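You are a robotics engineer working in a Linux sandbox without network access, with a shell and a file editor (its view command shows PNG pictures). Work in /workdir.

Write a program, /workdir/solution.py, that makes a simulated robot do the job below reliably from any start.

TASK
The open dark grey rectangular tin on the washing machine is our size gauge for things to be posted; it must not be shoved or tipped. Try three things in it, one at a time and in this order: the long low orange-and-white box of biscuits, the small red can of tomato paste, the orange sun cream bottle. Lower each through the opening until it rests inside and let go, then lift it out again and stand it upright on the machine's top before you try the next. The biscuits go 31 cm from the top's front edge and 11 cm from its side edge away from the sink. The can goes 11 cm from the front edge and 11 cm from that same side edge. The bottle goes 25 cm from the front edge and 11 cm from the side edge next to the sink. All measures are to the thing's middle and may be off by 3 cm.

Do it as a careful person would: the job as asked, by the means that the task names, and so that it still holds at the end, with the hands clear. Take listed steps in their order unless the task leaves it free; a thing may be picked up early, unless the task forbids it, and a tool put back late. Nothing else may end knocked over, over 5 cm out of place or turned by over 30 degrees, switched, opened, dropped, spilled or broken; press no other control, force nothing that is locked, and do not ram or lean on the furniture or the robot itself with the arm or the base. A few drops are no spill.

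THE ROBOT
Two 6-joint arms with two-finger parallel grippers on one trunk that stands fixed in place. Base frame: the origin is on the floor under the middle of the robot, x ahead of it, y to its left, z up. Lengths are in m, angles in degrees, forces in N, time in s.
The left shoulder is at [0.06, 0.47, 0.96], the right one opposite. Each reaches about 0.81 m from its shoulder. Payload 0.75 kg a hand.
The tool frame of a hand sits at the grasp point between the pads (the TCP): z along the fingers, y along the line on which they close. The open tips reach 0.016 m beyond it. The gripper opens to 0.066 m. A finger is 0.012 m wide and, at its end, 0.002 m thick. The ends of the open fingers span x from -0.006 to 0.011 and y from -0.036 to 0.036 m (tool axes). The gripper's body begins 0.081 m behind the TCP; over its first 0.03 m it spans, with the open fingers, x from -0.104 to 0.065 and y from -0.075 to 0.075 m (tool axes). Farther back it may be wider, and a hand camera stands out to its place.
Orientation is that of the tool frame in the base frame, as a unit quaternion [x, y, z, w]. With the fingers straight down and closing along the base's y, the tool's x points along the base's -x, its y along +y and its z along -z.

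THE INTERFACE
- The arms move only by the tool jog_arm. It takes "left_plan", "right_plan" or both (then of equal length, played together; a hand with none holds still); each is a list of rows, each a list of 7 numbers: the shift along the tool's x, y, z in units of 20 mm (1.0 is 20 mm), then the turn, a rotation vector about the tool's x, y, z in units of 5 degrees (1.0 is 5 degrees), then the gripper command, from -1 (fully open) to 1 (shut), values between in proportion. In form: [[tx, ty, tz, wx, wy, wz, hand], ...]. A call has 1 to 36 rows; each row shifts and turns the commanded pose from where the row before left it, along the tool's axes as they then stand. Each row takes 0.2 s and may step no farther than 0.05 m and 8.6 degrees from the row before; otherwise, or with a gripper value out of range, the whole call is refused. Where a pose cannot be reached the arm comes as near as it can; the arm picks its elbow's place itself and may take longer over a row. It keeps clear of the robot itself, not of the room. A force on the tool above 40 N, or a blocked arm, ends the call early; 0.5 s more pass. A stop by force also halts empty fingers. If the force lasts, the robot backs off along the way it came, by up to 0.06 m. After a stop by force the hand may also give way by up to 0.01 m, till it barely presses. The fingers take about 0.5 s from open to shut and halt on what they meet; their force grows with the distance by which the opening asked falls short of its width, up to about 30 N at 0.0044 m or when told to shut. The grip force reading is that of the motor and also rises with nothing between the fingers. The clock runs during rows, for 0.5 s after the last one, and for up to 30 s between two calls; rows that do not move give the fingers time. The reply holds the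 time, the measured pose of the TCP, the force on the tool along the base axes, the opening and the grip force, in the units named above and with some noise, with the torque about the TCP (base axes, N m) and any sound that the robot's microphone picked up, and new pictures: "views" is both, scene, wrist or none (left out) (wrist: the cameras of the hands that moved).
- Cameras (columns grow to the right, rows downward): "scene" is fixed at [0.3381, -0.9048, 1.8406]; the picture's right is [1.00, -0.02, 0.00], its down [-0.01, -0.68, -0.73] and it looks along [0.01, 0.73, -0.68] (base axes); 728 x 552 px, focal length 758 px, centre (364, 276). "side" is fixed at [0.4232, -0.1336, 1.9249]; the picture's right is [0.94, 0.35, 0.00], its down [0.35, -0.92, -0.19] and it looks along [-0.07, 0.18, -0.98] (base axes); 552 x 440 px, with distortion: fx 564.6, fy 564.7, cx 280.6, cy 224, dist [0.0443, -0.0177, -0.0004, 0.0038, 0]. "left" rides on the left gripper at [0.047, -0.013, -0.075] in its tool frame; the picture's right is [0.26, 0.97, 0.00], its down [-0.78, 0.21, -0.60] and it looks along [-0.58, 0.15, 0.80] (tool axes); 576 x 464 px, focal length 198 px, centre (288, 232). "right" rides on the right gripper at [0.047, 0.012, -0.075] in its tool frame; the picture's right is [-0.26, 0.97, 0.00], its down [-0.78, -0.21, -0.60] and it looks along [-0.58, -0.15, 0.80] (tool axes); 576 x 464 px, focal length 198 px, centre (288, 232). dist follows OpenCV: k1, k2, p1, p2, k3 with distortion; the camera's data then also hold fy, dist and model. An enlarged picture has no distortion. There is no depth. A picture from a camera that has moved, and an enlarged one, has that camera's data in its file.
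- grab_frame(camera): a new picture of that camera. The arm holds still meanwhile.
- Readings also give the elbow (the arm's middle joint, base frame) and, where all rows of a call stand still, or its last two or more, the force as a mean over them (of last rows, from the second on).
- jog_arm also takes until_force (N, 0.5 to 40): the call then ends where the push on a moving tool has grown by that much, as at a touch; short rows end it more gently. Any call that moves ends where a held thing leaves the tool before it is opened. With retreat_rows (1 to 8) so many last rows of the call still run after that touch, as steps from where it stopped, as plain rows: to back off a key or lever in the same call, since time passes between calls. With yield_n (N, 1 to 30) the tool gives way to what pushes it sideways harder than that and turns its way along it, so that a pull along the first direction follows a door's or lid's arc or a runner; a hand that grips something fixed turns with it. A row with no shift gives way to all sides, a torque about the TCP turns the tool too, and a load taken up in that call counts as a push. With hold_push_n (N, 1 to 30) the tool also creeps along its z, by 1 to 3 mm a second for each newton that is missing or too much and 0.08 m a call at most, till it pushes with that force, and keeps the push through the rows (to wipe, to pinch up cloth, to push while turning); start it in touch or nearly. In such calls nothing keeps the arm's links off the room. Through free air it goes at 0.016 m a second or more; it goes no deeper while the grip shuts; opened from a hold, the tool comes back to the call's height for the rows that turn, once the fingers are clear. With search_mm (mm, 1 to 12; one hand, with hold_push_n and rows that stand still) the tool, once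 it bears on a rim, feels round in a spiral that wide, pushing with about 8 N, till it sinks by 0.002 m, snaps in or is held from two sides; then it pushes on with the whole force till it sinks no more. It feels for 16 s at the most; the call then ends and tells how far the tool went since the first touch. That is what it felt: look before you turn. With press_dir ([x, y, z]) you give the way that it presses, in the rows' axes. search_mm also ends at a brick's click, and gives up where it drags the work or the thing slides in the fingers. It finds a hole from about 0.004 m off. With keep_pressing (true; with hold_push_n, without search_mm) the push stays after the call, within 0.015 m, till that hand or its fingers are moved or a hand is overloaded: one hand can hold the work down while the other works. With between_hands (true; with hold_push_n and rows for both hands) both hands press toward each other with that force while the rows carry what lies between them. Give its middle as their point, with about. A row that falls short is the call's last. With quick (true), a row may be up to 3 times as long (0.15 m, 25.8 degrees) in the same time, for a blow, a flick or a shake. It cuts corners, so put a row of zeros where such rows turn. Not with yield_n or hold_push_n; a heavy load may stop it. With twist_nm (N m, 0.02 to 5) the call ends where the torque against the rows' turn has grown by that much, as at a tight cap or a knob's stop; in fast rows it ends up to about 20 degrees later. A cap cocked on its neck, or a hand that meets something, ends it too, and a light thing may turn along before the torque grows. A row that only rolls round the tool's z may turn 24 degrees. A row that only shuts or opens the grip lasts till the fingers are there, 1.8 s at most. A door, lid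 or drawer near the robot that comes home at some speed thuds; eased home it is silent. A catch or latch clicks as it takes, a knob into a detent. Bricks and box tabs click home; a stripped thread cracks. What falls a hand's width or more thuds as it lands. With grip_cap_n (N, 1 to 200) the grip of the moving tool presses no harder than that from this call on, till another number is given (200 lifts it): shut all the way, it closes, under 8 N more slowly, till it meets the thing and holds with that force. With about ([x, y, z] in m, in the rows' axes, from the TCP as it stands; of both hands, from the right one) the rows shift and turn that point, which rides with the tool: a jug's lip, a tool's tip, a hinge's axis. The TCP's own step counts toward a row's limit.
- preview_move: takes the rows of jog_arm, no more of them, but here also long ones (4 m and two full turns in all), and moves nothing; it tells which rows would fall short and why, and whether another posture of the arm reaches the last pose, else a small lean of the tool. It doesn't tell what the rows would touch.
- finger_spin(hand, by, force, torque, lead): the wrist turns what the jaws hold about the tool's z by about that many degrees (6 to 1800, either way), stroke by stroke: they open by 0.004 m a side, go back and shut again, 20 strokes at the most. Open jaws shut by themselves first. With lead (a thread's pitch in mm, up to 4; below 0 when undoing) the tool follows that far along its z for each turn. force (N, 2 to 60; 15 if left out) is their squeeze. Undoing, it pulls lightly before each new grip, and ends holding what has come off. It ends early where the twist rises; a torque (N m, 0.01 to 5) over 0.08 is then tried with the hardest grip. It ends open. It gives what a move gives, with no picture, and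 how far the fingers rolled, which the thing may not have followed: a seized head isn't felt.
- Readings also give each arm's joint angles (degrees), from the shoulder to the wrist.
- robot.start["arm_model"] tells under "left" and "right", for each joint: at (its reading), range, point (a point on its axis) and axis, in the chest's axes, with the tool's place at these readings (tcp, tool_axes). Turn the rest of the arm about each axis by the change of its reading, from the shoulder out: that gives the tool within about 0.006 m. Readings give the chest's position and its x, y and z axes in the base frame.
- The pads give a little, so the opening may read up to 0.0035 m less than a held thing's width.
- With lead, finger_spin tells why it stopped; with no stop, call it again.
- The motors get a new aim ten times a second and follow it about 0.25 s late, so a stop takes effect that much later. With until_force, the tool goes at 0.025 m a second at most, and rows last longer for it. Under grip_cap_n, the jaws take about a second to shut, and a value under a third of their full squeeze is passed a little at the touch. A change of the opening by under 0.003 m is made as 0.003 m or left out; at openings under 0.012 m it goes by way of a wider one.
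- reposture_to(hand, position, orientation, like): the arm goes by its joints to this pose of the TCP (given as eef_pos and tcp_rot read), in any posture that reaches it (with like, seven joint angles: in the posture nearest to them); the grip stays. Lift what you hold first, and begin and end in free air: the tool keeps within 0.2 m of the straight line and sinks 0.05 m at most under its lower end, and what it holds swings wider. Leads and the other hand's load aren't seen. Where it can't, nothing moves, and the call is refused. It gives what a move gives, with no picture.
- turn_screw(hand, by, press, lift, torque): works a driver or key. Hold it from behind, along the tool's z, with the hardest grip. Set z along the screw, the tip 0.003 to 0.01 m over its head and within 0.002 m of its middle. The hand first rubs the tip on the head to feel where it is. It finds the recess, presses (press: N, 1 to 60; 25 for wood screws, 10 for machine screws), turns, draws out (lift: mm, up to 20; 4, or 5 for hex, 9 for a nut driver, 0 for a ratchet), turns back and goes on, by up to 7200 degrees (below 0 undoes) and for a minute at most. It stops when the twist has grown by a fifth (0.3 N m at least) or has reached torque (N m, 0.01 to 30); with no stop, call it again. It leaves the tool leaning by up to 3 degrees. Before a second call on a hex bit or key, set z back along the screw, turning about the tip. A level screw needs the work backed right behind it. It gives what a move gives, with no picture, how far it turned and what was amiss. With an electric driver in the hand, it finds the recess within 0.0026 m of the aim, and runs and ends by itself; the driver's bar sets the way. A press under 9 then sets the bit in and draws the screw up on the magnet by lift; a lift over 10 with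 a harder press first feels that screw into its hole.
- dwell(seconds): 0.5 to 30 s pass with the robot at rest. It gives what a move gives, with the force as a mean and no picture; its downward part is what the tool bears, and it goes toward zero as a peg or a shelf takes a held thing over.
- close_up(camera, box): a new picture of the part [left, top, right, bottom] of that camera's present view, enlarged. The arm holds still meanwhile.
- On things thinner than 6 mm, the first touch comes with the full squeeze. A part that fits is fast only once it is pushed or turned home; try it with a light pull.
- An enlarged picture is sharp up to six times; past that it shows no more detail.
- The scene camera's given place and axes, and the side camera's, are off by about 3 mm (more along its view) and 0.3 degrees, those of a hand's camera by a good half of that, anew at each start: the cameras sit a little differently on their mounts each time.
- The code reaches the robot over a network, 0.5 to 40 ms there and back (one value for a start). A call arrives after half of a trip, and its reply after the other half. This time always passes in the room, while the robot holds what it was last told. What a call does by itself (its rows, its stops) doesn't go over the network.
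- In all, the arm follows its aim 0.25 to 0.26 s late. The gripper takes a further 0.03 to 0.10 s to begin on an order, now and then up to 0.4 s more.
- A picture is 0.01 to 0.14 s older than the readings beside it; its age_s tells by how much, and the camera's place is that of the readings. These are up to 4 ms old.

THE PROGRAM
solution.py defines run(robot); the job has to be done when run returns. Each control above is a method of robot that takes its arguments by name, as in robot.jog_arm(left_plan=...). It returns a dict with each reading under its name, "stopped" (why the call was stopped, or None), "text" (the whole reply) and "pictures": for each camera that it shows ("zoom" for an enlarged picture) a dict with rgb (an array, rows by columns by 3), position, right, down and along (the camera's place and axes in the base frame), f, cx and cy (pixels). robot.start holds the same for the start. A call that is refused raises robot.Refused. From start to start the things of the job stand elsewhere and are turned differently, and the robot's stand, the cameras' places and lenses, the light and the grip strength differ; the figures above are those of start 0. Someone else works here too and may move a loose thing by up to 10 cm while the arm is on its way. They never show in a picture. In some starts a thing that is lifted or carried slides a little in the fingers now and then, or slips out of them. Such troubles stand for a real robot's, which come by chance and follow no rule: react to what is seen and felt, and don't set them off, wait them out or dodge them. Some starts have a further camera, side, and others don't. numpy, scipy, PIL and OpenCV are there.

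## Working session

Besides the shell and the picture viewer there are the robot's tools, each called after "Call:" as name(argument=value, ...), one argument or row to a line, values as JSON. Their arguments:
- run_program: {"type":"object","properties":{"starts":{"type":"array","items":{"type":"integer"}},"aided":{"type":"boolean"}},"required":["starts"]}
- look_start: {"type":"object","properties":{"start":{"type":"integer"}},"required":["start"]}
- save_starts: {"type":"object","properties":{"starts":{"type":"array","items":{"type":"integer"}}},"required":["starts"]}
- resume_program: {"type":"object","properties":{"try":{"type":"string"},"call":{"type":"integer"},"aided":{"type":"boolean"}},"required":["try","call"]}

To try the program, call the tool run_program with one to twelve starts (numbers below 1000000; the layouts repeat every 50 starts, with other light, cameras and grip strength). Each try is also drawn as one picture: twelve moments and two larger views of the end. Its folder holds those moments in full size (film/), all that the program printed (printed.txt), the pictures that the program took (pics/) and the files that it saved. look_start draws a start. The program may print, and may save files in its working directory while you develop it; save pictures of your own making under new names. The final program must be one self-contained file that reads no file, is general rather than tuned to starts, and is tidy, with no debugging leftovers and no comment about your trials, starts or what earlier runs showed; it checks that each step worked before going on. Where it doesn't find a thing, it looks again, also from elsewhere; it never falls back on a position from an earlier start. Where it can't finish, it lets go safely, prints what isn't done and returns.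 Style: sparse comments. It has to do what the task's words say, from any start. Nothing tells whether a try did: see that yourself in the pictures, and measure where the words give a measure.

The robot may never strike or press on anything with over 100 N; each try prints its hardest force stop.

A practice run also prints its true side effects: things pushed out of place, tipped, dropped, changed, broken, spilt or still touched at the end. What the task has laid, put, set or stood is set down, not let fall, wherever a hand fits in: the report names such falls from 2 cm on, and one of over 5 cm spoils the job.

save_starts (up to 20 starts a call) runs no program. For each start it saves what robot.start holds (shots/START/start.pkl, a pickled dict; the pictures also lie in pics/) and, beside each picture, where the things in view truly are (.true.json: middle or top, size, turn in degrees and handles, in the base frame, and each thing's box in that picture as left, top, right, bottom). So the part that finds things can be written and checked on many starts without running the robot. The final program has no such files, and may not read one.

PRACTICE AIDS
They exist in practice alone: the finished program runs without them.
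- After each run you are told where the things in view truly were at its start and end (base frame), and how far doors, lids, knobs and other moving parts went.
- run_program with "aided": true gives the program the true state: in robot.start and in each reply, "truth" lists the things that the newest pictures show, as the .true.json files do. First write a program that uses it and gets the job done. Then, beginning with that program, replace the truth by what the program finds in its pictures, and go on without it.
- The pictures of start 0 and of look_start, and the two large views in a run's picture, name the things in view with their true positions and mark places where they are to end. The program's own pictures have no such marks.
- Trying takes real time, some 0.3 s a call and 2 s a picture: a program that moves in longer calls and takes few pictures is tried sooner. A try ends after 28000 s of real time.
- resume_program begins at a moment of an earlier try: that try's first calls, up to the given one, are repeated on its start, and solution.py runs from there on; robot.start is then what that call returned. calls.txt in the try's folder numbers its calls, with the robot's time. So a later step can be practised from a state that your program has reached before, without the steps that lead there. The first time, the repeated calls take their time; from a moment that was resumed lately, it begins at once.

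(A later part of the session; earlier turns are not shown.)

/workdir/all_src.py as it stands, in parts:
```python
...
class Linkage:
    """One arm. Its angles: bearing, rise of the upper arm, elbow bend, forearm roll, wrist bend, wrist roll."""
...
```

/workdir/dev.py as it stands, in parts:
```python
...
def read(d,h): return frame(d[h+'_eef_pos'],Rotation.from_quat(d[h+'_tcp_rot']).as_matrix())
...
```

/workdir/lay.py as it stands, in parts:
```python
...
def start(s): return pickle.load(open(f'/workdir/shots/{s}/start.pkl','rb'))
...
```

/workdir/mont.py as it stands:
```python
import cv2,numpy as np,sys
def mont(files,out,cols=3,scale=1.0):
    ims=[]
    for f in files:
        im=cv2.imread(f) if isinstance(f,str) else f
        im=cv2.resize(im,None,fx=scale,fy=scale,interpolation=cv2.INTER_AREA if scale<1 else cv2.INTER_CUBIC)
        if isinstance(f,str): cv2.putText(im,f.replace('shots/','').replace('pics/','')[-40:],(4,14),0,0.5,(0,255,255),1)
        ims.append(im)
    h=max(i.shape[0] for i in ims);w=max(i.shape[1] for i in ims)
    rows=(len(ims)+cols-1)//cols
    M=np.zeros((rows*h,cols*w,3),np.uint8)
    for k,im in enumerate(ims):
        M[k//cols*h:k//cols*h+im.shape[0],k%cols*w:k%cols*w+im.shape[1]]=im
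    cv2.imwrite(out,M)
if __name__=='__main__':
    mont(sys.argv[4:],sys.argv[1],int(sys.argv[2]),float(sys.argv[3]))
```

```bash
cd /workdir; for d in runs/008_*; do echo "=== $d"; grep -n -B3 -A1 '!! call' $d/log.txt | grep -v 'stops so far' | cut -c1-260 | head -40; done
```

```text
=== runs/008_start0
480-  crept to 114.7 (108.0) in 3, off [-0.5  0.7 -0.1  1.  -0.5 -0. ]
481-LOOK 55 c492 t395.0 cpu 0.2 right [-0.5  0.2  0.3 -0.1  0.1 -0.2] 21/0.85  | top 18/0.96 | tin 23/0.97 e(-6 4 0 -0.6d) | bis 22/0.95 e(-6 2 0 -0.1d) | can 5/0.64 e(-6 4 0) | bot* 10/0.70 e(-6 5 -0 tilt 2/2) | coc 24/0.92 e(-5 2 0 -0.1d)
482-     true tin [0.355, 0.077, 0.87] 178.0
484-    c493 t397.7 r n12 tcp [ 387.3   37.3 1057.3] lag [0. 0. 0. 0. 0. 0.] str 0.590 w 43.8 gf 30 F [-8.2, -11.7, -7.2]
486-    c494 t399.4 r n10 tcp [ 392.9   31.4 1061.3] lag [0. 0. 0. 0. 0. 0.] str 0.590 w 43.8 gf 30 F [8.7, 8.9, 7.1]
488-    c495 t401.7 r n10 tcp [ 428.2   -2.7 1060.6] lag [0. 0. 0. 0. 0. 0.] str 0.588 w 43.8 gf 29 F [-20.8, -21.3, -15.9]
=== runs/008_start15
47-  crept to 27.4 (25.0) in 2, off [ 0.8  0.2  0.   0.1  0.2 -0.1]
48-LOOK 6 c53 t68.5 cpu 0.2 left [ 0.1  0.1  0.2 -0.   0.  -0. ] 15/0.91  | top 19/1.00 | tin 30/0.95 e(-2 -0 -0 0.1d) | bis* 10/0.89 e(-2 -0 -1 0.1d tilt 1/0) | can 10/0.92 e(-3 2 0) | bot 15/0.73 e(-2 1 -0) | coc 17/0.79 e(-2 -0 0 0.1d)
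49-     true tin [0.526, 0.05, 0.87] 26.0
50:   !! call 54 stopped in row 4 (left hand): the held thing left the tool; the commanded pose is now the measured one ['stopped in row 4 (left hand): the held thing left the tool; the commanded pose is now the measured one']
51-    c54 t71.4 l n25 tcp [471.7 318.8 987.1] lag [0. 0. 0. 0. 0. 0.] str 0.486 w 6.1 gf 0 F [-7.5, 2.3, -4.1]
--
135-  creep from 0.0 to 54.2
136-    c140 t146.2 l n1 tcp [516.   48.6 919.8] lag [ -0.4  -0.4 -13.9   1.4   0.7   0.1] str 0.595 w 59.4 gf 1 F [-12.9, 11.4, -7.5]
137-    c141 t147.1 l n1 tcp [514.5  50.3 937.2] lag [  1.4  -0.5 -21.5   1.8   1.1   0.4] str 0.594 w 59.4 gf 0 F [27.5, -27.3, 4.3]
139-    c142 t147.7 l n1 tcp [514.4  50.3 937. ] lag [0. 0. 0. 0. 0. 0.] str 0.596 w 59.4 gf 0 F [-4.0, 4.1, -1.4]
141-    c143 t148.4 l n1 tcp [513.3  51.2 935.9] lag [  0.8   0.3 -17.4   1.    1.2   0.3] str 0.595 w 59.4 gf 0 F [27.6, -27.5, 2.8]
143-    c144 t149.0 l n1 tcp [513.1  51.2 935.5] lag [0. 0. 0. 0. 0. 0.] str 0.595 w 59.4 gf 0 F [-3.7, 3.8, -1.5]
145-    c145 t149.7 l n1 tcp [512.7  51.6 936.4] lag [  0.5   0.5 -16.9   1.2   1.1   0.1] str 0.595 w 59.4 gf 0 F [21.0, -20.4, 1.4]
147-    c146 t150.7 l n1 tcp [512.9  50.7 940.2] lag [0. 0. 0. 0. 0. 0.] str 0.595 w 59.4 gf 0 F [13.1, -14.9, 5.1]
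149-    c147 t151.4 l n1 tcp [511.7  52.1 939.1] lag [ -0.5   1.1 -14.2   1.1   1.1   0.2] str 0.595 w 59.4 gf 0 F [0.5, -0.4, -5.4]
151-    c148 t152.1 l n1 tcp [512.2  51.2 947.6] lag [ -0.2   1.1 -19.8   1.5   1.6   0.3] str 0.596 w 59.4 gf 0 F [21.8, -22.3, 1.3]
153-    c149 t152.9 l n1 tcp [512.6  50.7 955.6] lag [  0.5   0.8 -17.5   1.2   1.3   0. ] str 0.595 w 59.4 gf 0 F [5.1, -4.9, -4.5]
--
155-LOOK 17 c153 t154.0 cpu 0.2 left [ 0.1 -0.2 -0.3  0.  -0.2  0.1] 18/0.97  | top 18/0.98 | tin 18/0.95 e(-2 -0 -0 0.2d) | bis 16/0.90 e(-2 -1 1 0.4d) | can 2/0.89 e(-2 2 0) | bot 5/0.63 e(-2 1 -0) | coc 18/0.82 e(-2 -0 0 0.1d)
156-     true tin [0.523, 0.054, 0.87] 25.0
157-PLAN c153 t154 biscuits goal left cost 21.1 roll -3 pitch 19 depth 9
159-    c154 t158.0 l n3 tcp [512.9  50.2 958.8] lag [  0.6   0.5 -14.    1.1   1.1   0. ] str 0.595 w 66.1 gf 0 F [8.7, -7.6, -2.5]
161-    c155 t159.4 l n4 tcp [505.7  46.8 977.1] lag [  1.4  -0.7 -17.7   0.8   1.4  -0.1] str 0.595 w 66.1 gf 0 F [26.9, -27.7, 6.1]
162-LOOK 18 c159 t160.4 cpu 0.1 left [-0.3  0.2 -0.1  0.  -0.1 -0.1] 20/0.97  | top 18/0.99 | tin 22/0.92 e(-2 0 -0 0.1d) | bis 18/0.92 e(-2 -0 1 0.2d) | can 2/0.91 e(-2 2 0) | bot 5/0.61 e(-2 1 -0) | coc 19/0.83 e(-2 -0 0 0.1d)
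163-     true tin [0.523, 0.054, 0.87] 25.0
164-  creep from 76.7 to 27.1
166-    c160 t161.4 l n1 tcp [504.5  48.9 979.6] lag [ 0.9  1.4  7.2 -0.2 -0.3  0.1] str 0.594 w 66.1 gf 0 F [-23.0, 25.2, -8.7]
168-    c161 t162.1 l n1 tcp [504.8  47.6 955.3] lag [ 1.   1.4  7.8 -0.1 -0.3  0.2] str 0.595 w 66.1 gf 0 F [-13.8, 14.6, -1.8]
170-    c162 t162.9 l n1 tcp [504.7  46.1 947. ] lag [ 0.9  0.2 12.3 -0.7 -0.6 -0.2] str 0.595 w 66.1 gf 0 F [3.8, -5.1, 5.8]
172-    c163 t163.6 l n1 tcp [503.6  47.3 933.3] lag [-0.4  0.6  7.5 -0.4 -0.3 -0.2] str 0.595 w 66.1 gf 0 F [-23.6, 24.1, -6.7]
174-    c164 t164.3 l n1 tcp [504.3  47.1 930.4] lag [-0.7  0.6  7.5 -0.4 -0.2 -0.2] str 0.596 w 66.1 gf 0 F [-24.1, 25.0, -5.9]
176-    c165 t165.1 l n1 tcp [504.6  46.5 928.1] lag [-0.9  0.   7.1 -0.4 -0.2 -0.1] str 0.596 w 66.1 gf 0 F [-21.5, 24.5, -4.1]
--
178-LOOK 19 c169 t166.1 cpu 0.1 left [-0.2  0.2 -0.1 -0.  -0.   0. ] 15/0.96  | top 18/0.97 | tin 18/0.95 e(-2 0 -0 -0.0d) | bis 15/0.85 e(-2 -1 1 0.3d) | can 3/0.88 e(-2 2 0) | bot 5/0.61 e(-2 1 -0) | coc 18/0.81 e(-2 -0 0 0.1d)
179-     true tin [0.523, 0.054, 0.87] 25.0
180-  creep from 27.9 to 9.1
182-    c170 t167.3 l n1 tcp [504.9  46.6 919.3] lag [-0.7 -0.4  7.  -0.3 -0.1  0.1] str 0.596 w 66.1 gf 0 F [-18.4, 19.0, -2.8]
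184-    c171 t168.1 l n1 tcp [505.6  46.5 918.5] lag [ 0.  -0.8 10.8 -0.7 -0.4  0.1] str 0.596 w 66.1 gf 0 F [2.1, -5.6, 5.9]
186-    c172 t168.8 l n1 tcp [505.2  47.3 910.6] lag [ 0.1 -0.2 12.  -0.8 -0.7 -0.2] str 0.596 w 66.1 gf 0 F [3.0, -4.3, 6.1]
188-    c173 t169.5 l n1 tcp [504.6  48.2 903.3] lag [-0.4  1.1  6.7 -0.3 -0.4  0. ] str 0.596 w 66.1 gf 0 F [-22.6, 26.5, -3.9]
=== runs/008_start19
159-  creep from 0.0 to 54.2
160-    c166 t151.5 r n1 tcp [534.4 -12.1 907.1] lag [ -1.3  -0.  -27.6  -1.7   2.1   0. ] str 0.597 w 59.4 gf 0 F [1.3, -0.2, -6.9]
161-    c167 t152.6 r n1 tcp [533.9 -12.6 933.7] lag [ -0.2   1.9 -25.9  -1.5   2.1  -0.1] str 0.596 w 59.4 gf 0 F [22.1, 23.8, 0.9]
163-    c168 t153.3 r n1 tcp [533.7 -13.  940.5] lag [0. 0. 0. 0. 0. 0.] str 0.598 w 59.4 gf 0 F [-21.4, -22.4, -7.0]
165-    c169 t154.1 r n1 tcp [532.3 -14.4 935.5] lag [ -0.3   0.4 -17.5  -1.    1.1  -0.1] str 0.596 w 59.4 gf 0 F [23.0, 24.1, 4.0]
167-    c170 t154.8 r n1 tcp [532.  -16.  941.1] lag [ -0.5  -0.6 -29.5  -1.9   1.9  -0.3] str 0.596 w 59.4 gf 0 F [-0.4, 0.3, -8.8]
169-    c171 t155.6 r n1 tcp [532.2 -14.9 957.2] lag [ -0.4  -0.1 -25.4  -1.7   1.6  -0.3] str 0.597 w 59.4 gf 0 F [19.6, 19.6, 0.1]
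--
171-LOOK 20 c175 t156.6 cpu 0.2 right [ 0.8 -0.2 -0.5 -0.1 -0.1 -0. ] 21/0.94  | top 20/0.99 | tin 23/0.89 e(2 1 -0 0.1d) | bis 17/0.96 e(1 2 1 0.7d) | can 5/0.90 e(3 1 0) | bot 9/0.78 e(2 2 0) | coc 21/0.81 e(2 1 1 -0.3d)
172-     true tin [0.552, -0.016, 0.87] -170.0
173-PLAN c175 t157 biscuits halfway right cost 24.9 roll 6 pitch 26 depth 13
175-    c176 t160.9 r n3 tcp [532.4 -14.5 960. ] lag [ -1.    0.6 -22.2  -1.3   1.4  -0.2] str 0.597 w 65.9 gf 0 F [20.0, 21.2, 1.4]
177-    c177 t162.4 r n4 tcp [533.9 -15.2 970.7] lag [0. 0. 0. 0. 0. 0.] str 0.596 w 65.9 gf 0 F [-12.1, -13.6, -4.5]
179-    c178 t163.7 r n4 tcp [534.3 -12.5 973.4] lag [ -3.5   1.7 -21.3  -2.1   1.4   0.5] str 0.596 w 65.9 gf 0 F [1.2, 2.1, -5.0]
180-LOOK 21 c182 t164.8 cpu 0.2 right [ 0.1  0.  -0.1 -0.   0.  -0. ] 22/0.94  | top 20/0.99 | tin 24/0.89 e(2 1 -0 0.1d) | bis 17/0.96 e(1 2 1 0.8d) | can 5/0.88 e(3 1 0) | bot 9/0.76 e(2 2 0) | coc 21/0.80 e(2 1 1 -0.2d)
181-     true tin [0.552, -0.016, 0.87] -170.0
182-  creep from 77.9 to 30.8
184-    c183 t165.8 r n1 tcp [537.7 -12.3 972. ] lag [-3.2  3.2 -1.3 -0.6 -0.1  0.7] str 0.596 w 65.9 gf 0 F [14.7, 15.8, 6.4]
186-    c184 t166.5 r n1 tcp [538.4 -15.3 960.9] lag [-3.   1.4 12.5  0.4 -0.8  0.5] str 0.595 w 65.9 gf 0 F [3.5, 5.3, 7.1]
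188-    c185 t167.2 r n1 tcp [539.2 -15.9 940. ] lag [-2.3 -0.5  7.  -0.1 -0.5  0.4] str 0.596 w 65.9 gf 0 F [-25.8, -25.2, -6.9]
190-    c186 t168.0 r n1 tcp [539.7 -15.2 933.3] lag [-1.1 -1.6  6.2  0.1 -0.5  0.2] str 0.597 w 65.9 gf 0 F [-23.5, -24.2, -5.0]
192-    c187 t168.7 r n1 tcp [538.7 -13.4 931.1] lag [-1.  -1.   6.8  0.2 -0.6  0.1] str 0.597 w 65.9 gf 0 F [-8.3, -9.2, 0.7]
194-    c188 t169.4 r n1 tcp [539.  -13.6 927.8] lag [-0.6 -1.   5.5  0.1 -0.3 -0.1] str 0.597 w 65.9 gf 0 F [-23.4, -24.6, -4.0]
--
196-LOOK 22 c192 t170.5 cpu 0.2 right [-0.1  0.   0.3 -0.   0.   0. ] 17/0.92  | top 19/0.99 | tin 21/0.87 e(2 1 -0 0.1d) | bis 13/0.94 e(1 2 1 0.7d) | can 4/0.81 e(3 2 0) | bot 7/0.72 e(2 2 0) | coc 20/0.81 e(2 1 1 -0.2d)
197-     true tin [0.552, -0.016, 0.87] -170.0
198-  creep from 32.0 to 12.8
200-    c193 t171.6 r n1 tcp [539.1 -12.6 922.6] lag [-0.1  0.1  8.7  0.  -0.4  0. ] str 0.594 w 65.9 gf 0 F [7.5, 7.2, 5.4]
202-    c194 t172.3 r n1 tcp [538.6 -12.5 914.4] lag [ 0.   0.9  6.7 -0.  -0.3  0.3] str 0.592 w 65.9 gf 0 F [9.4, 9.7, 5.3]
204-    c195 t173.1 r n1 tcp [537.2 -13.7 900.7] lag [-1.3  0.5 -4.5 -0.7  0.3  0.4] str 0.591 w 65.9 gf 0 F [15.4, 17.0, 3.1]
205-  crept to 4.5 (12.8) in 3, off [-1.2 -0.2  0.  -0.7  0.7  0.2]
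207-    c196 t174.7 r n3 tcp [536.4 -14.7 895. ] lag [ -2.1  -0.5 -10.2  -0.7   0.7   0.5] str 0.591 w 57.9 gf 0 F [2.5, 2.1, -2.5]
208-LOOK 23 c200 t175.7 cpu 0.2 right [-0.1 -0.1 -0.1 -0.1  0.1 -0. ] 10/0.91  | top 18/0.98 | tin 18/0.86 e(1 0 -0 0.1d) | bis 11/0.74 e(1 1 0 0.7d) | can 3/0.87 e(3 2 0) | bot 6/0.76 e(3 2 0) | coc 19/0.78 e(2 1 1 -0.3d)
209-     true tin [0.552, -0.016, 0.87] -170.0
210-  creep from -1.2 to 0.0
212-    c201 t176.8 r n1 tcp [537.7 -15.2 896. ] lag [ -2.2  -1.8 -13.1  -1.1   0.7   0.2] str 0.591 w 57.9 gf 0 F [8.6, 9.2, -1.1]
213-  crept to -0.2 (0.0) in 1, off [-0.5 -1.6  0.  -0.8  0.7 -0.1]
215-    c202 t179.3 r n7 tcp [537.8 -15.  900.1] lag [-2.1 -1.5 -9.  -1.   0.6  0.2] str 0.591 w 49.4 gf 16 F [-10.7, -11.2, -6.1]
216-  creep from 0.0 to 25.0
218-    c203 t180.0 r n1 tcp [537.7 -14.5 920.5] lag [ -2.1  -0.9 -13.6  -0.9   0.9   0.2] str 0.596 w 49.4 gf 16 F [-17.5, -18.1, -8.1]
=== runs/008_start7
126-  creep from 0.0 to 25.0
127-    c131 t125.9 l n1 tcp [530.6 108.6 899.5] lag [ -2.6  -1.6 -24.1   1.2   2.3  -0.1] str 0.589 w 48.4 gf 14 F [-10.1, 6.8, -10.2]
128-    c132 t126.6 l n1 tcp [528.6 110.5 909.3] lag [ -1.9  -1.5 -34.8   1.9   3.1  -0.1] str 0.588 w 48.4 gf 14 F [2.2, -2.5, -12.7]
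130-    c133 t127.6 l n1 tcp [528.9 110.4 925.9] lag [0. 0. 0. 0. 0. 0.] str 0.590 w 48.4 gf 14 F [-4.5, 3.1, -2.1]
--
132-LOOK 16 c137 t128.6 cpu 0.2 left [-0.1 -0.1 -0.3 -0.1  0.   0. ] 10/0.95  | top 13/0.98 | tin 15/0.98 e(1 -1 0 -0.2d) | bis* 11/0.87 e(2 0 -2 -0.1d tilt 2/2) | can 3/0.93 e(2 2 0) | bot 12/0.80 e(2 -0 -0) | coc 13/0.85 e(2 0 0 -0.1d)
133-     true tin [0.532, 0.115, 0.87] 19.0
134-  creep from 33.5 to 118.0
136-    c138 t129.8 l n1 tcp [528.7 110.3 929.1] lag [ -0.6   1.  -29.5   1.7   2.4   0. ] str 0.590 w 48.4 gf 14 F [22.6, -15.9, -3.3]
138-    c139 t131.1 l n1 tcp [526.9 111.6 956.7] lag [0. 0. 0. 0. 0. 0.] str 0.590 w 48.4 gf 14 F [-2.2, 1.1, -1.5]
140-    c140 t132.2 l n1 tcp [524.3 113.7 955.3] lag [  0.7  -0.1 -26.3   1.6   2.2   0.1] str 0.589 w 48.4 gf 14 F [30.7, -22.2, 1.3]
142-    c141 t132.8 l n1 tcp [523.7 114.3 955.9] lag [0. 0. 0. 0. 0. 0.] str 0.589 w 48.4 gf 14 F [-12.6, 9.6, -6.0]
144-    c142 t133.7 l n1 tcp [523.2 114.7 960.7] lag [  0.2   0.4 -20.1   1.3   1.6   0. ] str 0.590 w 48.4 gf 14 F [-7.5, 6.5, -11.5]
146-    c143 t134.8 l n1 tcp [523.6 114.6 978.3] lag [0. 0. 0. 0. 0. 0.] str 0.590 w 48.4 gf 14 F [-18.9, 13.1, -6.9]
148-    c144 t135.9 l n1 tcp [522.4 114.5 974. ] lag [0. 0. 0. 0. 0. 0.] str 0.589 w 48.4 gf 14 F [-17.1, 13.7, -8.7]
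150-    c145 t136.7 l n1 tcp [521.9 115.3 977.9] lag [  0.3   0.1 -20.9   1.5   1.7   0.1] str 0.589 w 48.4 gf 14 F [-8.0, 4.6, -12.3]
152-    c146 t137.7 l n1 tcp [522.1 114.6 994.8] lag [  1.1  -0.8 -28.6   1.9   2.4  -0.1] str 0.591 w 48.4 gf 14 F [12.9, -11.0, -5.1]
154-    c147 t138.4 l n1 tcp [ 521.1  115.1 1015.5] lag [  1.4  -1.4 -25.2   1.7   2.3  -0.1] str 0.591 w 48.4 gf 14 F [17.6, -12.5, -0.8]
155-  crept to 124.4 (118.0) in 10, off [ 0.5 -0.9  0.1  0.1  0.3 -0. ]
156-LOOK 17 c151 t139.4 cpu 0.2 left [-0.9  0.1  0.1  0.1  0.1  0.1] 15/0.94  | top 14/0.98 | tin 11/0.96 e(2 -1 0 -0.2d) | bis* 14/0.87 e(2 -0 0 0.4d tilt 9/8) | can 10/0.92 e(2 1 0) | bot 11/0.75 e(2 -0 -0) | coc 14/0.87 e(2 0 0 -0.1d)
157-     true tin [0.532, 0.115, 0.87] 19.0
159-    c152 t141.0 l n12 tcp [ 519.4  115.4 1017.7] lag [0. 0. 0. 0. 0. 0.] str 0.589 w 48.4 gf 14 F [-0.1, 0.0, 1.7]
161-    c153 t142.4 l n12 tcp [ 520.1  118.1 1019.1] lag [0. 0. 0. 0. 0. 0.] str 0.588 w 48.4 gf 14 F [7.6, -6.4, 5.5]
163-    c154 t145.5 l n12 tcp [ 573.1  303.  1031.4] lag [  1.7  -3.1 -22.3   0.5   2.6   0.2] str 0.589 w 48.4 gf 14 F [9.7, -4.2, -4.5]
164-LOOK 18 c158 t146.5 cpu 0.2 left [-0.4 -1.5  1.8  0.  -0.1 -0.1] 11/0.95  | top 14/0.99 | tin 17/0.93 e(1 -1 0 -0.0d) | bis* 16/0.90 e(1 -1 1 0.1d tilt 1/1) | can 7/0.82 e(2 1 0) | bot 12/0.79 e(2 -0 -0) | coc 7/0.74 e(2 0 0 0.1d)
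165-     true tin [0.532, 0.115, 0.87] 19.0
166-  creep from 144.2 to 25.0
168-    c159 t147.7 l n1 tcp [ 573.8  302.4 1009.3] lag [  0.5  -4.8 -21.2   0.3   2.3   0. ] str 0.582 w 48.4 gf 14 F [33.0, -9.6, 6.8]
170-    c160 t148.6 l n1 tcp [573.6 304.6 982.1] lag [ -0.8  -4.5 -23.4   0.2   2.6   0.1] str 0.572 w 48.4 gf 14 F [34.4, -10.5, 3.0]
172-    c161 t149.5 l n1 tcp [574.1 305.9 958.8] lag [ -1.5  -3.3 -21.6   0.1   2.5  -0.2] str 0.563 w 48.4 gf 14 F [31.2, -8.7, 0.9]
174-    c162 t150.2 l n1 tcp [575.1 306.1 944.4] lag [ -1.4  -2.2 -15.8  -0.    2.   -0.3] str 0.556 w 48.4 gf 14 F [25.1, -6.1, 0.4]
176-    c163 t151.0 l n1 tcp [574.8 305.5 934.8] lag [ -1.7  -1.7 -11.8  -0.1   1.6  -0. ] str 0.553 w 48.4 gf 14 F [20.6, -5.0, 1.8]
178-    c164 t151.7 l n1 tcp [575.9 305.1 929.5] lag [-0.9 -1.4 -7.8 -0.3  0.9  0.1] str 0.551 w 48.4 gf 14 F [16.6, -4.1, 0.9]
180-    c165 t152.4 l n1 tcp [576.3 304.9 928.5] lag [ 0.  -1.3 -1.9 -0.5  0.2  0.3] str 0.551 w 48.4 gf 14 F [0.8, 0.4, -0.4]
182-    c166 t153.2 l n1 tcp [575.6 304.4 921.3] lag [ 0.3 -1.7  4.6 -0.6 -0.2  0. ] str 0.548 w 48.4 gf 13 F [3.3, 0.3, 3.7]
184-    c167 t153.9 l n1 tcp [574.9 304.  915.9] lag [-0.1 -2.3  2.3 -0.7 -0.2  0.1] str 0.549 w 48.4 gf 13 F [-12.3, 3.7, -1.6]
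186-    c168 t154.6 l n1 tcp [574.7 304.2 913.1] lag [-0.5 -2.7  1.5 -0.6 -0.1  0. ] str 0.549 w 48.4 gf 14 F [-12.0, 3.2, -1.7]
--
188-LOOK 19 c172 t155.6 cpu 0.2 left [-0.   0.2 -0.9 -0.  -0.1 -0.4] 9/0.93  | top 15/0.97 | tin 13/0.89 e(1 -1 0 -0.2d) | bis* 16/0.87 e(3 -1 -1 0.2d tilt 1/0) | can 11/0.92 e(2 1 0) | bot 12/0.80 e(2 -0 -0) | coc 7/0.75 e(2 0 0 0.2d)
189-     true tin [0.532, 0.115, 0.87] 19.0
```

```bash
cd /workdir; sed -n 30,62p runs/008_start15/log.txt | cut -c1-250; cat runs/008_start15/printed.txt | grep -v '!!' | head; cat explib.py | head -60; python3 - <<'E'
import pickle,sys
sys.argv=['x']
exec(open('dev.py').read())
st=pickle.load(open('shots/0/start.pkl','rb'))
l=Linkage(st['arm_model']['left'],st['chest position']); print(l.shoulder,l.upper,l.fore,l.hand)
E
```

```text
    c35 t56.6 l n1 tcp [472.5 320.1 915.2] lag [ 1.  -0.1  5.5 -0.5 -0.3  0.1] str 0.454 w 66.1 gf 0 F [0.8, 0.9, 5.3]
    c36 t57.4 l n1 tcp [473.4 318.6 910.6] lag [ 1.4 -1.3  5.4 -0.7 -0.4 -0.3] str 0.452 w 66.1 gf 0 F [3.4, -0.6, 7.0]
    c37 t58.1 l n1 tcp [472.2 319.2 906.4] lag [ 0.4 -1.7  3.8 -0.7 -0.4 -0.2] str 0.451 w 66.1 gf 0 F [4.4, -0.6, 5.2]
    c38 t58.8 l n1 tcp [472.7 319.7 905.8] lag [ 0.  -1.8  5.1 -0.6 -0.4 -0.3] str 0.451 w 66.1 gf 0 F [-1.3, -0.4, 5.5]
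  crept to 13.4 (12.8) in 4, off [-0.5 -0.2  0.  -0.  -0.1 -0.2]
LOOK 5 c42 t59.8 cpu 0.2 left [-0.   0.1  0.2  0.  -0.  -0. ] 20/0.88  | top 18/0.99 | tin 32/0.94 e(-2 -0 -0 0.1d) | bis 10/0.97 e(-1 -0 0 -0.2d) | can 10/0.92 e(-3 2 0) | bot 15/0.73 e(-2 1 -0) | coc 19/0.79 e(-2 -0 0 0.1d)
     true tin [0.526, 0.05, 0.87] 26.0
  creep from 13.3 to 0.0
    c43 t60.9 l n1 tcp [474.  319.6 900.6] lag [ 0.7 -1.8  5.8 -0.7 -0.6 -0.4] str 0.450 w 66.1 gf 0 F [2.7, -1.2, 6.4]
    c44 t61.6 l n1 tcp [474.7 319.7 896.6] lag [ 1.9 -1.7  5.4 -0.5 -0.7 -0.2] str 0.449 w 66.1 gf 0 F [2.8, 0.3, 6.1]
    c45 t62.4 l n1 tcp [472.8 319.8 894.7] lag [ 1.  -1.6  5.5 -0.6 -0.4 -0.4] str 0.448 w 66.1 gf 0 F [3.6, -0.6, 6.0]
    c46 t63.1 l n1 tcp [472.7 319.8 892.4] lag [ 0.5 -1.6  5.3 -0.7 -0.3 -0.5] str 0.447 w 66.1 gf 0 F [2.4, -0.4, 5.6]
  crept to -0.0 (0.0) in 4, off [-0.7  0.1 -0.  -0.1  0.2 -0.1]
    c47 t65.8 l n7 tcp [472.4 319.5 890.8] lag [ 0.3 -1.9  3.8 -0.8 -0.4 -0.2] str 0.447 w 48.7 gf 15 F [6.8, 0.8, 7.5]
  creep from 0.0 to 25.0
    c48 t66.8 l n1 tcp [473.3 320.2 895.4] lag [ -5.   -0.3 -19.4  -0.    2.7  -0.2] str 0.453 w 48.7 gf 15 F [-0.1, -0.1, -12.4]
    c49 t67.5 l n1 tcp [473.2 319.7 918.2] lag [ -4.3  -0.3 -20.   -0.1   2.7  -0.3] str 0.459 w 48.7 gf 15 F [0.0, -0.5, -13.2]
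  crept to 27.4 (25.0) in 2, off [ 0.8  0.2  0.   0.1  0.2 -0.1]
LOOK 6 c53 t68.5 cpu 0.2 left [ 0.1  0.1  0.2 -0.   0.  -0. ] 15/0.91  | top 19/1.00 | tin 30/0.95 e(-2 -0 -0 0.1d) | bis* 10/0.89 e(-2 -0 -1 0.1d tilt 1/0) | can 10/0.92 e(-3 2 0) | bot 15/0.73 e(-2 1 -0) | coc 17/0.79 e(-2 -0 0 0.1d)
     true tin [0.526, 0.05, 0.87] 26.0
   !! call 54 stopped in row 4 (left hand): the held thing left the tool; the commanded pose is now the measured one ['stopped in row 4 (left hand): the held thing left the tool; the commanded pose is now the measured one']
    c54 t71.4 l n25 tcp [471.7 318.8 987.1] lag [0. 0. 0. 0. 0. 0.] str 0.486 w 6.1 gf 0 F [-7.5, 2.3, -4.1]
    c55 t73.0 l n3 tcp [472.  318.8 987.3] lag [0.3 0.  0.2 0.  0.  0. ] str 0.486 w 58.3 gf 0 F [-7.3, 1.9, -3.0]
    c56 t79.5 l n30 tcp [ 122.6  224.5 1146.5] lag [-2.  -3.8 -3.8  0.6 -0.8 -0.1] str 0.461 w 58.3 gf 0 F [5.0, -12.2, 8.1]
LOOK 7 c59 t80.5 cpu 3.1 side   | top 20/1.00 | tin 25/0.97 e(-2 -0 -0 0.1d) | bis 19/0.97 e(-2 -1 0 -0.0d) | can 10/0.92 e(-3 2 0) | bot 12/0.72 e(-2 1 -0) | coc 17/0.80 e(-2 -0 0 0.1d)
     true tin [0.526, 0.05, 0.87] 26.0
PLAN c59 t80 biscuits tin left cost 20.2 roll -6 pitch 16 depth 15
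    c60 t87.7 l n3 tcp [ 121.4  225.7 1146. ] lag [-3.2 -2.6 -4.3  0.8 -0.7 -0.2] str 0.461 w 66.1 gf 0 F [2.0, -7.6, 3.1]
    c61 t93.5 l n26 tcp [462.9 316.7 968.7] lag [-2.6 -0.   3.4  0.4 -0.1 -0.2] str 0.481 w 66.1 gf 0 F [-11.0, 2.5, 0.3]
LOOK 8 c65 t94.6 cpu 0.2 left [ 0.  -0.1  0.5  0.1  0.   0.1] 24/0.90  | top 21/0.97 | tin 31/0.96 e(-2 -0 -0 0.1d) | bis 14/0.95 e(-2 -0 0 -0.1d) | can 10/0.93 e(-3 2 0) | bot 15/0.73 e(-2 1 -0) | coc 17/0.75 e(-2 -0 0 0.1d)
     true tin [0.526, 0.05, 0.87] 26.0
  creep from 78.9 to 32.9
    c66 t95.6 l n1 tcp [466.2 316.  952.8] lag [-0.4 -1.1  7.9 -0.1 -1.2 -0.5] str 0.474 w 66.1 gf 0 F [2.1, -0.8, 5.4]
Setback with the biscuits: the biscuits slipped out of the fingers
Setback with the biscuits: the biscuits slipped out of the fingers
Setback with the biscuits: the left arm was stopped on its way
Traceback (most recent call last):
  File "solution.py", line 1278, in gauge
    self.set_down(move)
    ~~~~~~~~~~~~~^^^^^^
  File "solution.py", line 1225, in set_down
    arm.travel(goal(), entry + SAG)
    ~~~~~~~~~~^^^^^^^^^^^^^^^^^^^^^
import pickle, time
import numpy as np
from scipy.spatial.transform import Rotation as Rot
np.set_printoptions(precision=4, suppress=True, linewidth=200)
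SH={'left':np.array([.06,.47,.96]),'right':np.array([.06,-.47,.96])}
DOWN=np.diag([-1.,1,-1])
def ori(yaw,pitch=0,roll=0):
    return Rot.from_euler('ZYX',[yaw,-pitch,roll],degrees=True).as_matrix()@DOWN
class X:
    def __init__(s,robot):
        s.r=robot; s.last=robot.start; s.log=[]
        s.cmd={h:s.pose(h) for h in SH}; s.g={h:-1. for h in SH}
    def pose(s,h):
        return np.array(s.last[h+'_eef_pos']),Rot.from_quat(s.last[h+'_tcp_rot']).as_matrix()
    def rows(s,h,p,R,step=.03,ang=6):
        p0,R0=s.cmd[h]; w=Rot.from_matrix(R0.T@R).as_rotvec()
        n=int(max(1,np.ceil(np.linalg.norm(p-p0)/step),np.ceil(np.degrees(np.linalg.norm(w))/ang)))
        out=[];Rc=R0
        for i in range(n):
            out.append(list(map(float,np.r_[Rc.T@(p-p0)/n/.02,np.degrees(w)/n/5,s.g[h]])))
            Rc=Rc@Rot.from_rotvec(w/n).as_matrix()
        return out
    def go(s,h,p,R,step=.03,ang=6,still=1,**k):
        p=np.array(p,float)
        rows=s.rows(h,p,R,step,ang)+[[0]*6+[s.g[h]]]*still
        for i in range(0,len(rows),36):
            s.upd(s.r.jog_arm(**{h+'_plan':rows[i:i+36]},**k))
        s.cmd[h]=(p,R); s.rep(h)
        return s.last
    def upd(s,r):
        s.last={**s.last,**r}
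    def rep(s,h):
        p,R=s.pose(h);pc,Rc=s.cmd[h]
        print(h,'t',s.last['time_s'],'cmd',pc,'err mm',np.round((p-pc)*1000,1),'rot',np.round(Rot.from_matrix(R@Rc.T).as_rotvec(degrees=True),2),'F',s.last[h+'_wrist_force'],'w',s.last[h+'_grip_width'],s.last[h+'_grip_force'],s.last['stopped'],s.last[h+'_joint angles'])
    def snap(s,cam,box=None,tag=''):
        r=s.r.grab_frame(camera=cam) if box is None else s.r.close_up(camera=cam,box=[int(b) for b in box])
        d={k:v for k,v in s.last.items() if k not in('pictures','truth')}
        d.update({k:v for k,v in r.items()}); d['tag']=tag; d['cam']=cam; d['box']=box;d['cmd']=dict(s.cmd)
        s.log.append(d); return r
    def save(s,name='log.pkl'):
        pickle.dump(s.log,open(name,'wb'))
def proj(c,P):
    d=np.asarray(P)-c['position']; z=d@c['along']
    return np.array([c['cx']+c['f']*(d@c['right'])/z,c['cy']+c['f']*(d@c['down'])/z]).T
[0.0598 0.47   0.9598] 0.3058780475941351 0.30003001516514977 0.19971286888931322
```

```bash
cd /workdir; cat src/b_shapes.py src/c_vision.py; cat dev.py rp.py t4.py
```

```text
# ---------------------------------------------------------------- shapes

UNCLEAR, HIDDEN, PLAIN, LIGHT, DARK, BROWN, ORANGE, RED = range(-2, 6)


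class Solid:
    """A convex solid made of stacked rings. Its faces have a paint when seen squarely and one when seen aslant."""

    def __init__(self, rings, paint, step=0.004, aslant=None):
        rings = np.array(rings, float)
        levels, n = rings.shape[:2]

        def side(level, j):
            return 0 if level < 0 else 1 if level == levels - 1 else 2 + level * n + j % n

        faces = [rings[0], rings[-1]] + [rings[[i, i, i + 1, i + 1], [j, (j + 1) % n, (j + 1) % n, j]]
                                         for i in range(levels - 1) for j in range(n)]
        centres = np.array([face.mean(0) for face in faces])
        normals = unit(np.array([np.cross(face, np.roll(face, -1, 0)).sum(0) for face in faces]))
        self.normals = normals * np.sign(((centres - rings.mean((0, 1))) * normals).sum(1))[:, None]
        self.offsets = (self.normals * centres).sum(1)
        self.paint, self.aslant = (
            np.array([rule(*face) if callable(rule) else rule for face in zip(centres, self.normals)])
            for rule in (paint, paint if aslant is None else aslant))
        edges = [(rings[i, j], rings[i, (j + 1) % n], side(i - 1, j), side(i, j))
                 for i in range(levels) for j in range(n)]
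        edges += [(rings[i, j], rings[i + 1, j], side(i, j - 1), side(i, j))
                  for i in range(levels - 1) for j in range(n)]
        rows = []
        for start, end, a, b in edges:
            length = np.linalg.norm(end - start)
            count = max(1, round(length / step))
            rows += [np.r_[start + (end - start) * (k + 0.5) / count, unit(end - start), length / count, a, b]
                     for k in range(count)]
        rows = np.array(rows)
        self.points, self.tangents, self.lengths = rows[:, :3], rows[:, 3:6], rows[:, 6]
        self.sides, self.centres = rows[:, 7:].astype(int), centres

    def outline(self, eyes, stride):
        """For each eye, the edge points that show, with the face that marks the edge and its paint."""
        facing = (unit(eyes[:, None] - self.centres) * self.normals).sum(-1)
        paint = np.where(facing > 0, np.where(facing > 0.32, self.paint, self.aslant), HIDDEN)
        rank = paint[:, self.sides[::stride]]
        eye, point = np.nonzero((rank[..., 0] != rank[..., 1]) & (rank.min(-1) > UNCLEAR))
        rank = rank[eye, point]
        return eye, point * stride, self.sides[point * stride, rank.argmax(1)], rank.max(1)

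    def cast(self, eye, points, margin):
        """The part of the way from eye to each point after which the solid is met."""
        room = self.offsets + margin - self.normals @ eye
        speed = (points - eye) @ self.normals.T
        reach = room / np.where(np.abs(speed) < 1e-12, 1e-12, speed)
        enter = np.where(speed < 0, reach, -np.inf).max(1)
        leave = np.where(speed >= 0, reach, np.inf).min(1)
        return np.where((enter < leave) & (leave > 0), enter, np.inf)


def block(low, high):
    return np.array(list(itertools.product(*zip(low, high))), float)


def cuboid(half, paint, shift=(0, 0, 0)):
    return Solid(np.array([rectangle(half[0], half[1], z) for z in (-half[2], half[2])]) + shift, paint)


SOLIDS = {
    "top": [Solid([rectangle(TOP_DEPTH / 2 - inset, TOP_WIDTH / 2 - inset, z, 0.013 - inset)
                   for inset, z in ((0.003, -0.022), (0, -0.016), (0, -0.008), (0.0025, -0.0025), (0.008, 0))],
                  LIGHT, step=0.012)],
    "tin": [Solid([rectangle(*(TIN_HALF - inset), z, 0.008 - inset)
                   for inset, z in ((0.001, -0.05), (0, -0.048), (0, 0.049), (0.001, 0.05))], DARK,
                  aslant=lambda centre, normal: UNCLEAR if np.abs(normal[:2]).max() > 0.99 else DARK)],
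    "biscuits": [cuboid(HALF["biscuits"] - 0.0002, lambda centre, normal: PLAIN if abs(normal[1]) > 0.5 else ORANGE)],
    "can": [Solid([circle(*ring) for ring in ((0.0264, -0.035), (0.0266, 0.0165), (0.0267, 0.03), (0.0274, 0.035))],
                  lambda centre, normal: RED if 0.02 < centre[2] < 0.03 else PLAIN, aslant=PLAIN)],
    "bottle": [Solid([circle(*ring) for ring in ((0.021, -0.075), (0.023, -0.072), (0.023, 0.036), (0.0205, 0.044),
                                                 (0.0152, 0.0505))], ORANGE),
               Solid([circle(0.015, z) for z in (0.0505, 0.075)], PLAIN)],
    "cocoa": [Solid([rectangle(*HALF["cocoa"] * (1, 1, k)) for k in (-1, 0, 1)],
                    lambda centre, normal: PLAIN if abs(normal[1]) > 0.5 and centre[2] < 0 else BROWN)],
}
TIN_WALLS = [cuboid(np.where(along, TIN_WALL / 2, HALF["tin"]), DARK, along * sign * (HALF["tin"] - TIN_WALL / 2))
             for along in np.eye(3)[:2] for sign in (1, -1)]

# A finger's sections: z, least and greatest x, and how far its two faces lie beyond half the opening.
FINGER = np.array([(16, -3.5, 8.5, 0, 2), (-11, -14, 13, 3.5, 14.5), (-32, -22, 18, 6.5, 24.5),
                   (-40, -25, 26, 7.5, 26.5), (-48, -28, 28, 8, 27.5), (-56, -22, 24, 8, 27.5),
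                   (-72, -20, 20, 8, 27.5)]) / 1000
HAND_BLOCKS = np.array([((-20, -76, -97), (20, 76, -72)), ((-36, -35, -97), (33, 35, -86)),
                        ((-36, -30, -200), (24, 30, -97)), ((-113, -27, -137), (-36, 27, -94))]) / 1000
HAND_CAMERA = {"left": np.array([(20, -24, -92), (66, -2, -69)]) / 1000,
               "right": np.array([(20, 2, -92), (66, 24, -69)]) / 1000}


def finger_rings(width, side):
    return np.array([[(x, side * (width / 2 + y), z) for x, y in ((x0, y0), (x1, y0), (x1, y1), (x0, y1))]
                     for z, x0, x1, y0, y1 in FINGER])


def finger_parts(width):
    return [rings[k:k + 2].reshape(-1, 3) for rings in (finger_rings(width, 1), finger_rings(width, -1))
            for k in range(len(FINGER) - 1)]


def hand_parts(hand, width):
    return finger_parts(width) + [block(*limits) for limits in (*HAND_BLOCKS, HAND_CAMERA[hand])]


# ---------------------------------------------------------------- pictures

# For each paint: the colour channel, its sign, and ramps for the step across an edge and for the level inside.
CUES = np.array([(0, 0, -2, -1, -2, -1), (0, 1, 0.03, 0.25, -0.9, -0.5), (0, -1, 0.1, 0.6, 0.5, 1.0),
                 (0, -1, 0.1, 0.6, 0.3, 0.7), (1, 1, 0.05, 0.16, 0.14, 0.24), (2, 1, 0.08, 0.25, 0.15, 0.3)])


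def channels(rgb):
    total = rgb.sum(-1) + 0.06
    return np.stack([np.log(total / 3), (rgb[..., 0] - rgb[..., 2]) / total, (rgb[..., 0] - rgb[..., 1]) / total], -1)


def edge_cue(paint, inside, outside):
    """How well the colours on the two sides of a point suit an edge of that paint, from 0 to 1."""
    channel, sign, *limits = np.moveaxis(CUES[paint], -1, 0)
    pick = np.broadcast_to(channel.astype(int)[..., None], inside.shape[:-1] + (1,))
    level, beyond = (sign * np.take_along_axis(side, pick, -1)[..., 0] for side in (inside, outside))
    return ramp(level - beyond, *limits[:2]) * ramp(level, *limits[2:])


class View:
    """A white-balanced picture with its camera's data."""

    def __init__(self, camera, picture):
        self.camera, self.f = camera, float(picture["f"])
        self.eye = camera + " eye" if camera in HANDS else camera
        self.centre = np.array([picture["cx"], picture["cy"]]) - 0.5
        axes = np.column_stack([picture[key] for key in ("right", "down", "along")])
        self.given = frame(picture["position"], Rotation.from_matrix(axes).as_matrix())
        rgb = np.asarray(picture["rgb"], np.float32)
        if picture.get("dist") is not None:
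            lens = np.array([[self.f, 0, self.centre[0]], [0, picture.get("fy", self.f), self.centre[1]], [0, 0, 1]])
            square = lens.copy()
            square[1, 1] = self.f
            rgb = cv2.undistort(rgb, lens, np.asarray(picture["dist"], float), None, square)
        pixels = rgb[::4, ::4].reshape(-1, 3)
        darkest = pixels.min(1)
        low, high = np.percentile(darkest, (85, 97))
        white = np.maximum(pixels[(darkest >= low) & (darkest <= high)].mean(0), 1)
        self.rgb = cv2.GaussianBlur(rgb / white, (0, 0), 0.7)
        self.size = np.array(rgb.shape[1::-1])
        self.free = np.ones(rgb.shape[:2], np.uint8)

    def project(self, local):
        return self.centre + self.f * local[..., :2] / np.maximum(local[..., 2:], 1e-3)

    def sample(self, image, uv, mode=cv2.INTER_LINEAR):
        uv = np.clip(uv, -9, 9999).astype(np.float32)
        return cv2.remap(image, uv[..., 0], uv[..., 1], mode)

    def pixel(self, image, uv):
        column, row = np.clip(np.rint(uv), 0, self.size - 1).astype(int).T
        return image[row, column]

    def cover(self, parts, border):
        """Marks the pixels behind convex parts, given in camera axes, as of no use."""
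        for part in parts:
            if part[:, 2].min() > 0.005:
                hull = cv2.convexHull(np.clip(self.project(part), -9999, 9999).astype(np.int32))
                cv2.fillConvexPoly(self.free, hull, 0)
                cv2.polylines(self.free, [hull], True, 0, 2 * border)

    def edges_across(self, uv, normals, paint, reach, free):
        """For each point, the few best edges along its normal: offsets in pixels and strengths."""
        span = int(np.ceil(reach.max())) + 4
        steps = np.arange(-span, span + 1.0)
        line = uv[:, None] + steps[:, None] * normals[:, None]
        aside = 1.2 * normals[:, None, ::-1] * (1, -1)
        colours = sum(self.sample(self.rgb, line + k * aside) for k in (-1, 0, 1)) / 3
        seen = self.sample(free, line, cv2.INTER_NEAREST) > 0
        slope = np.linalg.norm(colours[:, 4:-2] - colours[:, 2:-4], axis=-1)
        before, peak, after = slope[:, :-2], slope[:, 1:-1], slope[:, 2:]
        levels, count = channels(colours), peak.shape[1]
        strength = np.maximum(*(edge_cue(paint[:, None], levels[:, 4 - k:][:, :count], levels[:, 4 + k:][:, :count])
                                for k in (2, 4))) * ramp(peak, 0.008, 0.04)
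        plain = paint == PLAIN
        strength[plain] *= 0.7 * ramp(peak[plain], 0.015, 0.1)
        strength *= (peak > before) & (peak >= after) & seen[:, :-8] & seen[:, 4:-4] & seen[:, 8:]
        strength *= np.abs(steps[4:-4]) <= reach[:, None]
        strength *= np.sqrt(peak / np.maximum(cv2.dilate(peak * (strength > 0.2), np.ones((1, 9))), peak + 1e-6))
        offsets = steps[4:-4] + 0.5 * (after - before) / np.maximum(2 * peak - before - after, 1e-6)
        best = np.argsort(-strength, 1)[:, :4]
        return np.take_along_axis(offsets, best, 1), np.take_along_axis(strength, best, 1)


def outline_in(view, solid, poses, stride=1):
    """The marked edges of a solid that stands at each of the poses, which are in camera axes."""
    which, index, face, paint = solid.outline(inverse(poses)[:, :3, 3], stride)
    axes, origin = poses[which, :3, :3], poses[which, :3, 3]
    points, tangents, inward = (np.einsum("nij,nj->ni", axes, vectors) for vectors in (
        solid.points[index], solid.tangents[index], solid.centres[face] - solid.points[index]))
    points += origin
    plane = np.cross(points, tangents)
    plane *= -np.sign((plane * inward).sum(1))[:, None]
    uv = view.project(points)
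    found = dict(which=which, points=points, uv=uv, normals=unit(plane[:, :2]), paint=paint,
                 length=stride * solid.lengths[index] * np.linalg.norm(plane, axis=1) / np.linalg.norm(points, axis=1))
    return rows_of(found, (points[:, 2] > 0.02) & ((uv > 4) & (uv < view.size - 5)).all(1))


def rows_of(table, keep):
    return {key: column[keep] for key, column in table.items()}


import pickle,glob,time,numpy as np,cv2,lay
from mont import mont
src=''.join(open(f).read() for f in sorted(glob.glob('/workdir/src/*.py')))
exec(compile(src,'/workdir/all_src.py','exec'),globals()); open('/workdir/all_src.py','w').write(src)
np.set_printoptions(precision=4, suppress=True, linewidth=200)
NAMES={'box of biscuits':'biscuits','tin':'can','sun cream bottle':'bottle','biscuit tin':'tin','box of cocoa':'cocoa'}
def true_poses(T):
    out={}
    for n,t in T.items():
        if n in NAMES: out[NAMES[n]]=frame(t['centre'],turn(UP*t['yaw']*DEG))
        if n=='washer top': out['top']=frame(np.round((np.array(t['top'])-[.504,.074,.82])/.05)*.05+[.5085,.075,.82])
    return out
def read(d,h): return frame(d[h+'_eef_pos'],Rotation.from_quat(d[h+'_tcp_rot']).as_matrix())
def draw(w,view,scale=1):
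    im=np.clip(view.rgb[...,::-1]*210,0,255).astype(np.uint8); im[view.free==0]//=2; im[view.free==0,0]+=30
    im=cv2.resize(im,None,fx=scale,fy=scale)
    m=w.last
    for i in np.flatnonzero(m['camera']==view.camera):
        u=m['uv'][i]+m['normals'][i]*(m['jacobian'][i]@m['step']); l=m['like'][i].sum()
        cv2.circle(im,tuple(np.round(((u+.5)*scale-.5)*8).astype(int)),8,(0,255,0) if l>.5 else (0,0,255),-1,cv2.LINE_AA,3)
    return im
from dev import *
import sys
class Run:
    def __init__(s,d):
        s.dir=glob.glob(f'/workdir/runs/{d}*')[0]; s.st,s.L=pickle.load(open(s.dir+'/looks.pkl','rb'))
    def look(s,k,cams=None):
        l=s.L[k];w=World(s.st);w.__dict__.update(copy.deepcopy(l['state']));V=[]
        for c,p in l['pics'].items():
            if cams and c not in cams and not(c in HANDS and 'w' in cams): continue
            V.append(w.view(c,dict(p,rgb=cv2.imdecode(p['rgb'],1)),l['reply']))
        return w,V
    def true(s,k): return {n:frame(t['centre'],turn(UP*t['yaw']*DEG)) for n,t in s.L[k]['true'].items()}
def crop(w,v,name,im,size=300,half=.085):
    l=carried(inverse(w.pose(v.eye)),w.pose(name)[:3,3] if isinstance(name,str) else name);u=v.project(l);r=int(min(half*v.f/l[2],230))
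    return cv2.resize(cv2.getRectSubPix(im,(2*r,2*r),tuple(map(float,u))),(size,size),interpolation=cv2.INTER_CUBIC),u,r
def zoomdraw(w,v,name,size=300,half=.085,dots=True):
    im=np.clip((np.maximum(v.rgb[...,::-1],0)*.85)**.7*255,0,255).astype(np.uint8)
    c,u0,r=crop(w,v,name,im,size,half);m=w.last
    for i in np.flatnonzero(m['camera']==v.camera) if dots else []:
        u=m['uv'][i]+m['normals'][i]*(m['jacobian'][i]@m['step']); l=m['like'][i].sum()
        cv2.circle(c,tuple(np.round((((u-u0)/r+1)*size/2-.5)*8).astype(int)),8,(0,255,0) if l>.5 else (0,0,255),-1,cv2.LINE_AA,3)
    return c
if __name__=='__main__':
    R=Run(sys.argv[1]);ims=[]
    for k in eval(sys.argv[2]):
        w,V=R.look(k);sup=w.fit(V);print(k,{n:'%.0f/%.2f'%s for n,s in sup.items()})
        if len(sys.argv)>3:
            n=sys.argv[3];n=n if n in w.base else R.true(k)[n][:3,3]
            ims+=[zoomdraw(w,v,n,half=.06 if sys.argv[3]=='can' else .11) for v in V]+[np.zeros((300,300,3),np.uint8)]*(3-len(V))
        else: ims+=[cv2.resize(draw(w,v),(560,440)) for v in V]+[np.zeros((440,560,3),np.uint8)]*(3-len(V))
    mont(ims,'v/a.png',6 if len(sys.argv)>3 and len(ims)>6 else 3)
from dev import *
import sys
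def true_world(s):
    d=lay.start(s);w=World(d)
    for n,p in true_poses(lay.truth(s)).items(): w.put(n,p,np.ones(6)*1e-3)
    return w
if __name__=='__main__':
  for s in eval(sys.argv[1]):
    w=true_world(s);print('start',s)
    for n in GOALS:
        for kind in ('tin','goal'):
            for k in range(3):
                t=time.time();m=plan_move(w,Target(kind,n),3 if k==0 else 30);P=m.place(w);b=m.best
                c=[tightness(w,m.hand,n,p[None],m.grasp[None],bool(over_tin(w,p[:3,3])))[0]*1e3 for p in (w.pose(n),P)]
                le=[raised(w.links[m.hand],p@m.grasp,carried(inverse(p@m.grasp),foot(n,p)),np.array([0,.125]))[1]/DEG for p in (w.pose(n),P)]
                print('  %-8s %-7s %-5s cost %5.1f spot %4.0f %4.0f roll %3.0f pitch %3.0f along %3.0f depth %2.0f clear %4.1f %4.1f lean %.0f/%.0f %.0f/%.0f  %.1fs'%(n,m.target.kind,m.hand,m.cost,*b[:2]*1e3,*b[4:6]/DEG,b[6]*1e3,(HALF[n][2]-b[7])*1e3,*c,*le[0],*le[1],time.time()-t),flush=True)
                w.put(n,P,np.ones(6)*1e-3)
                if m.target.kind==kind: break
```

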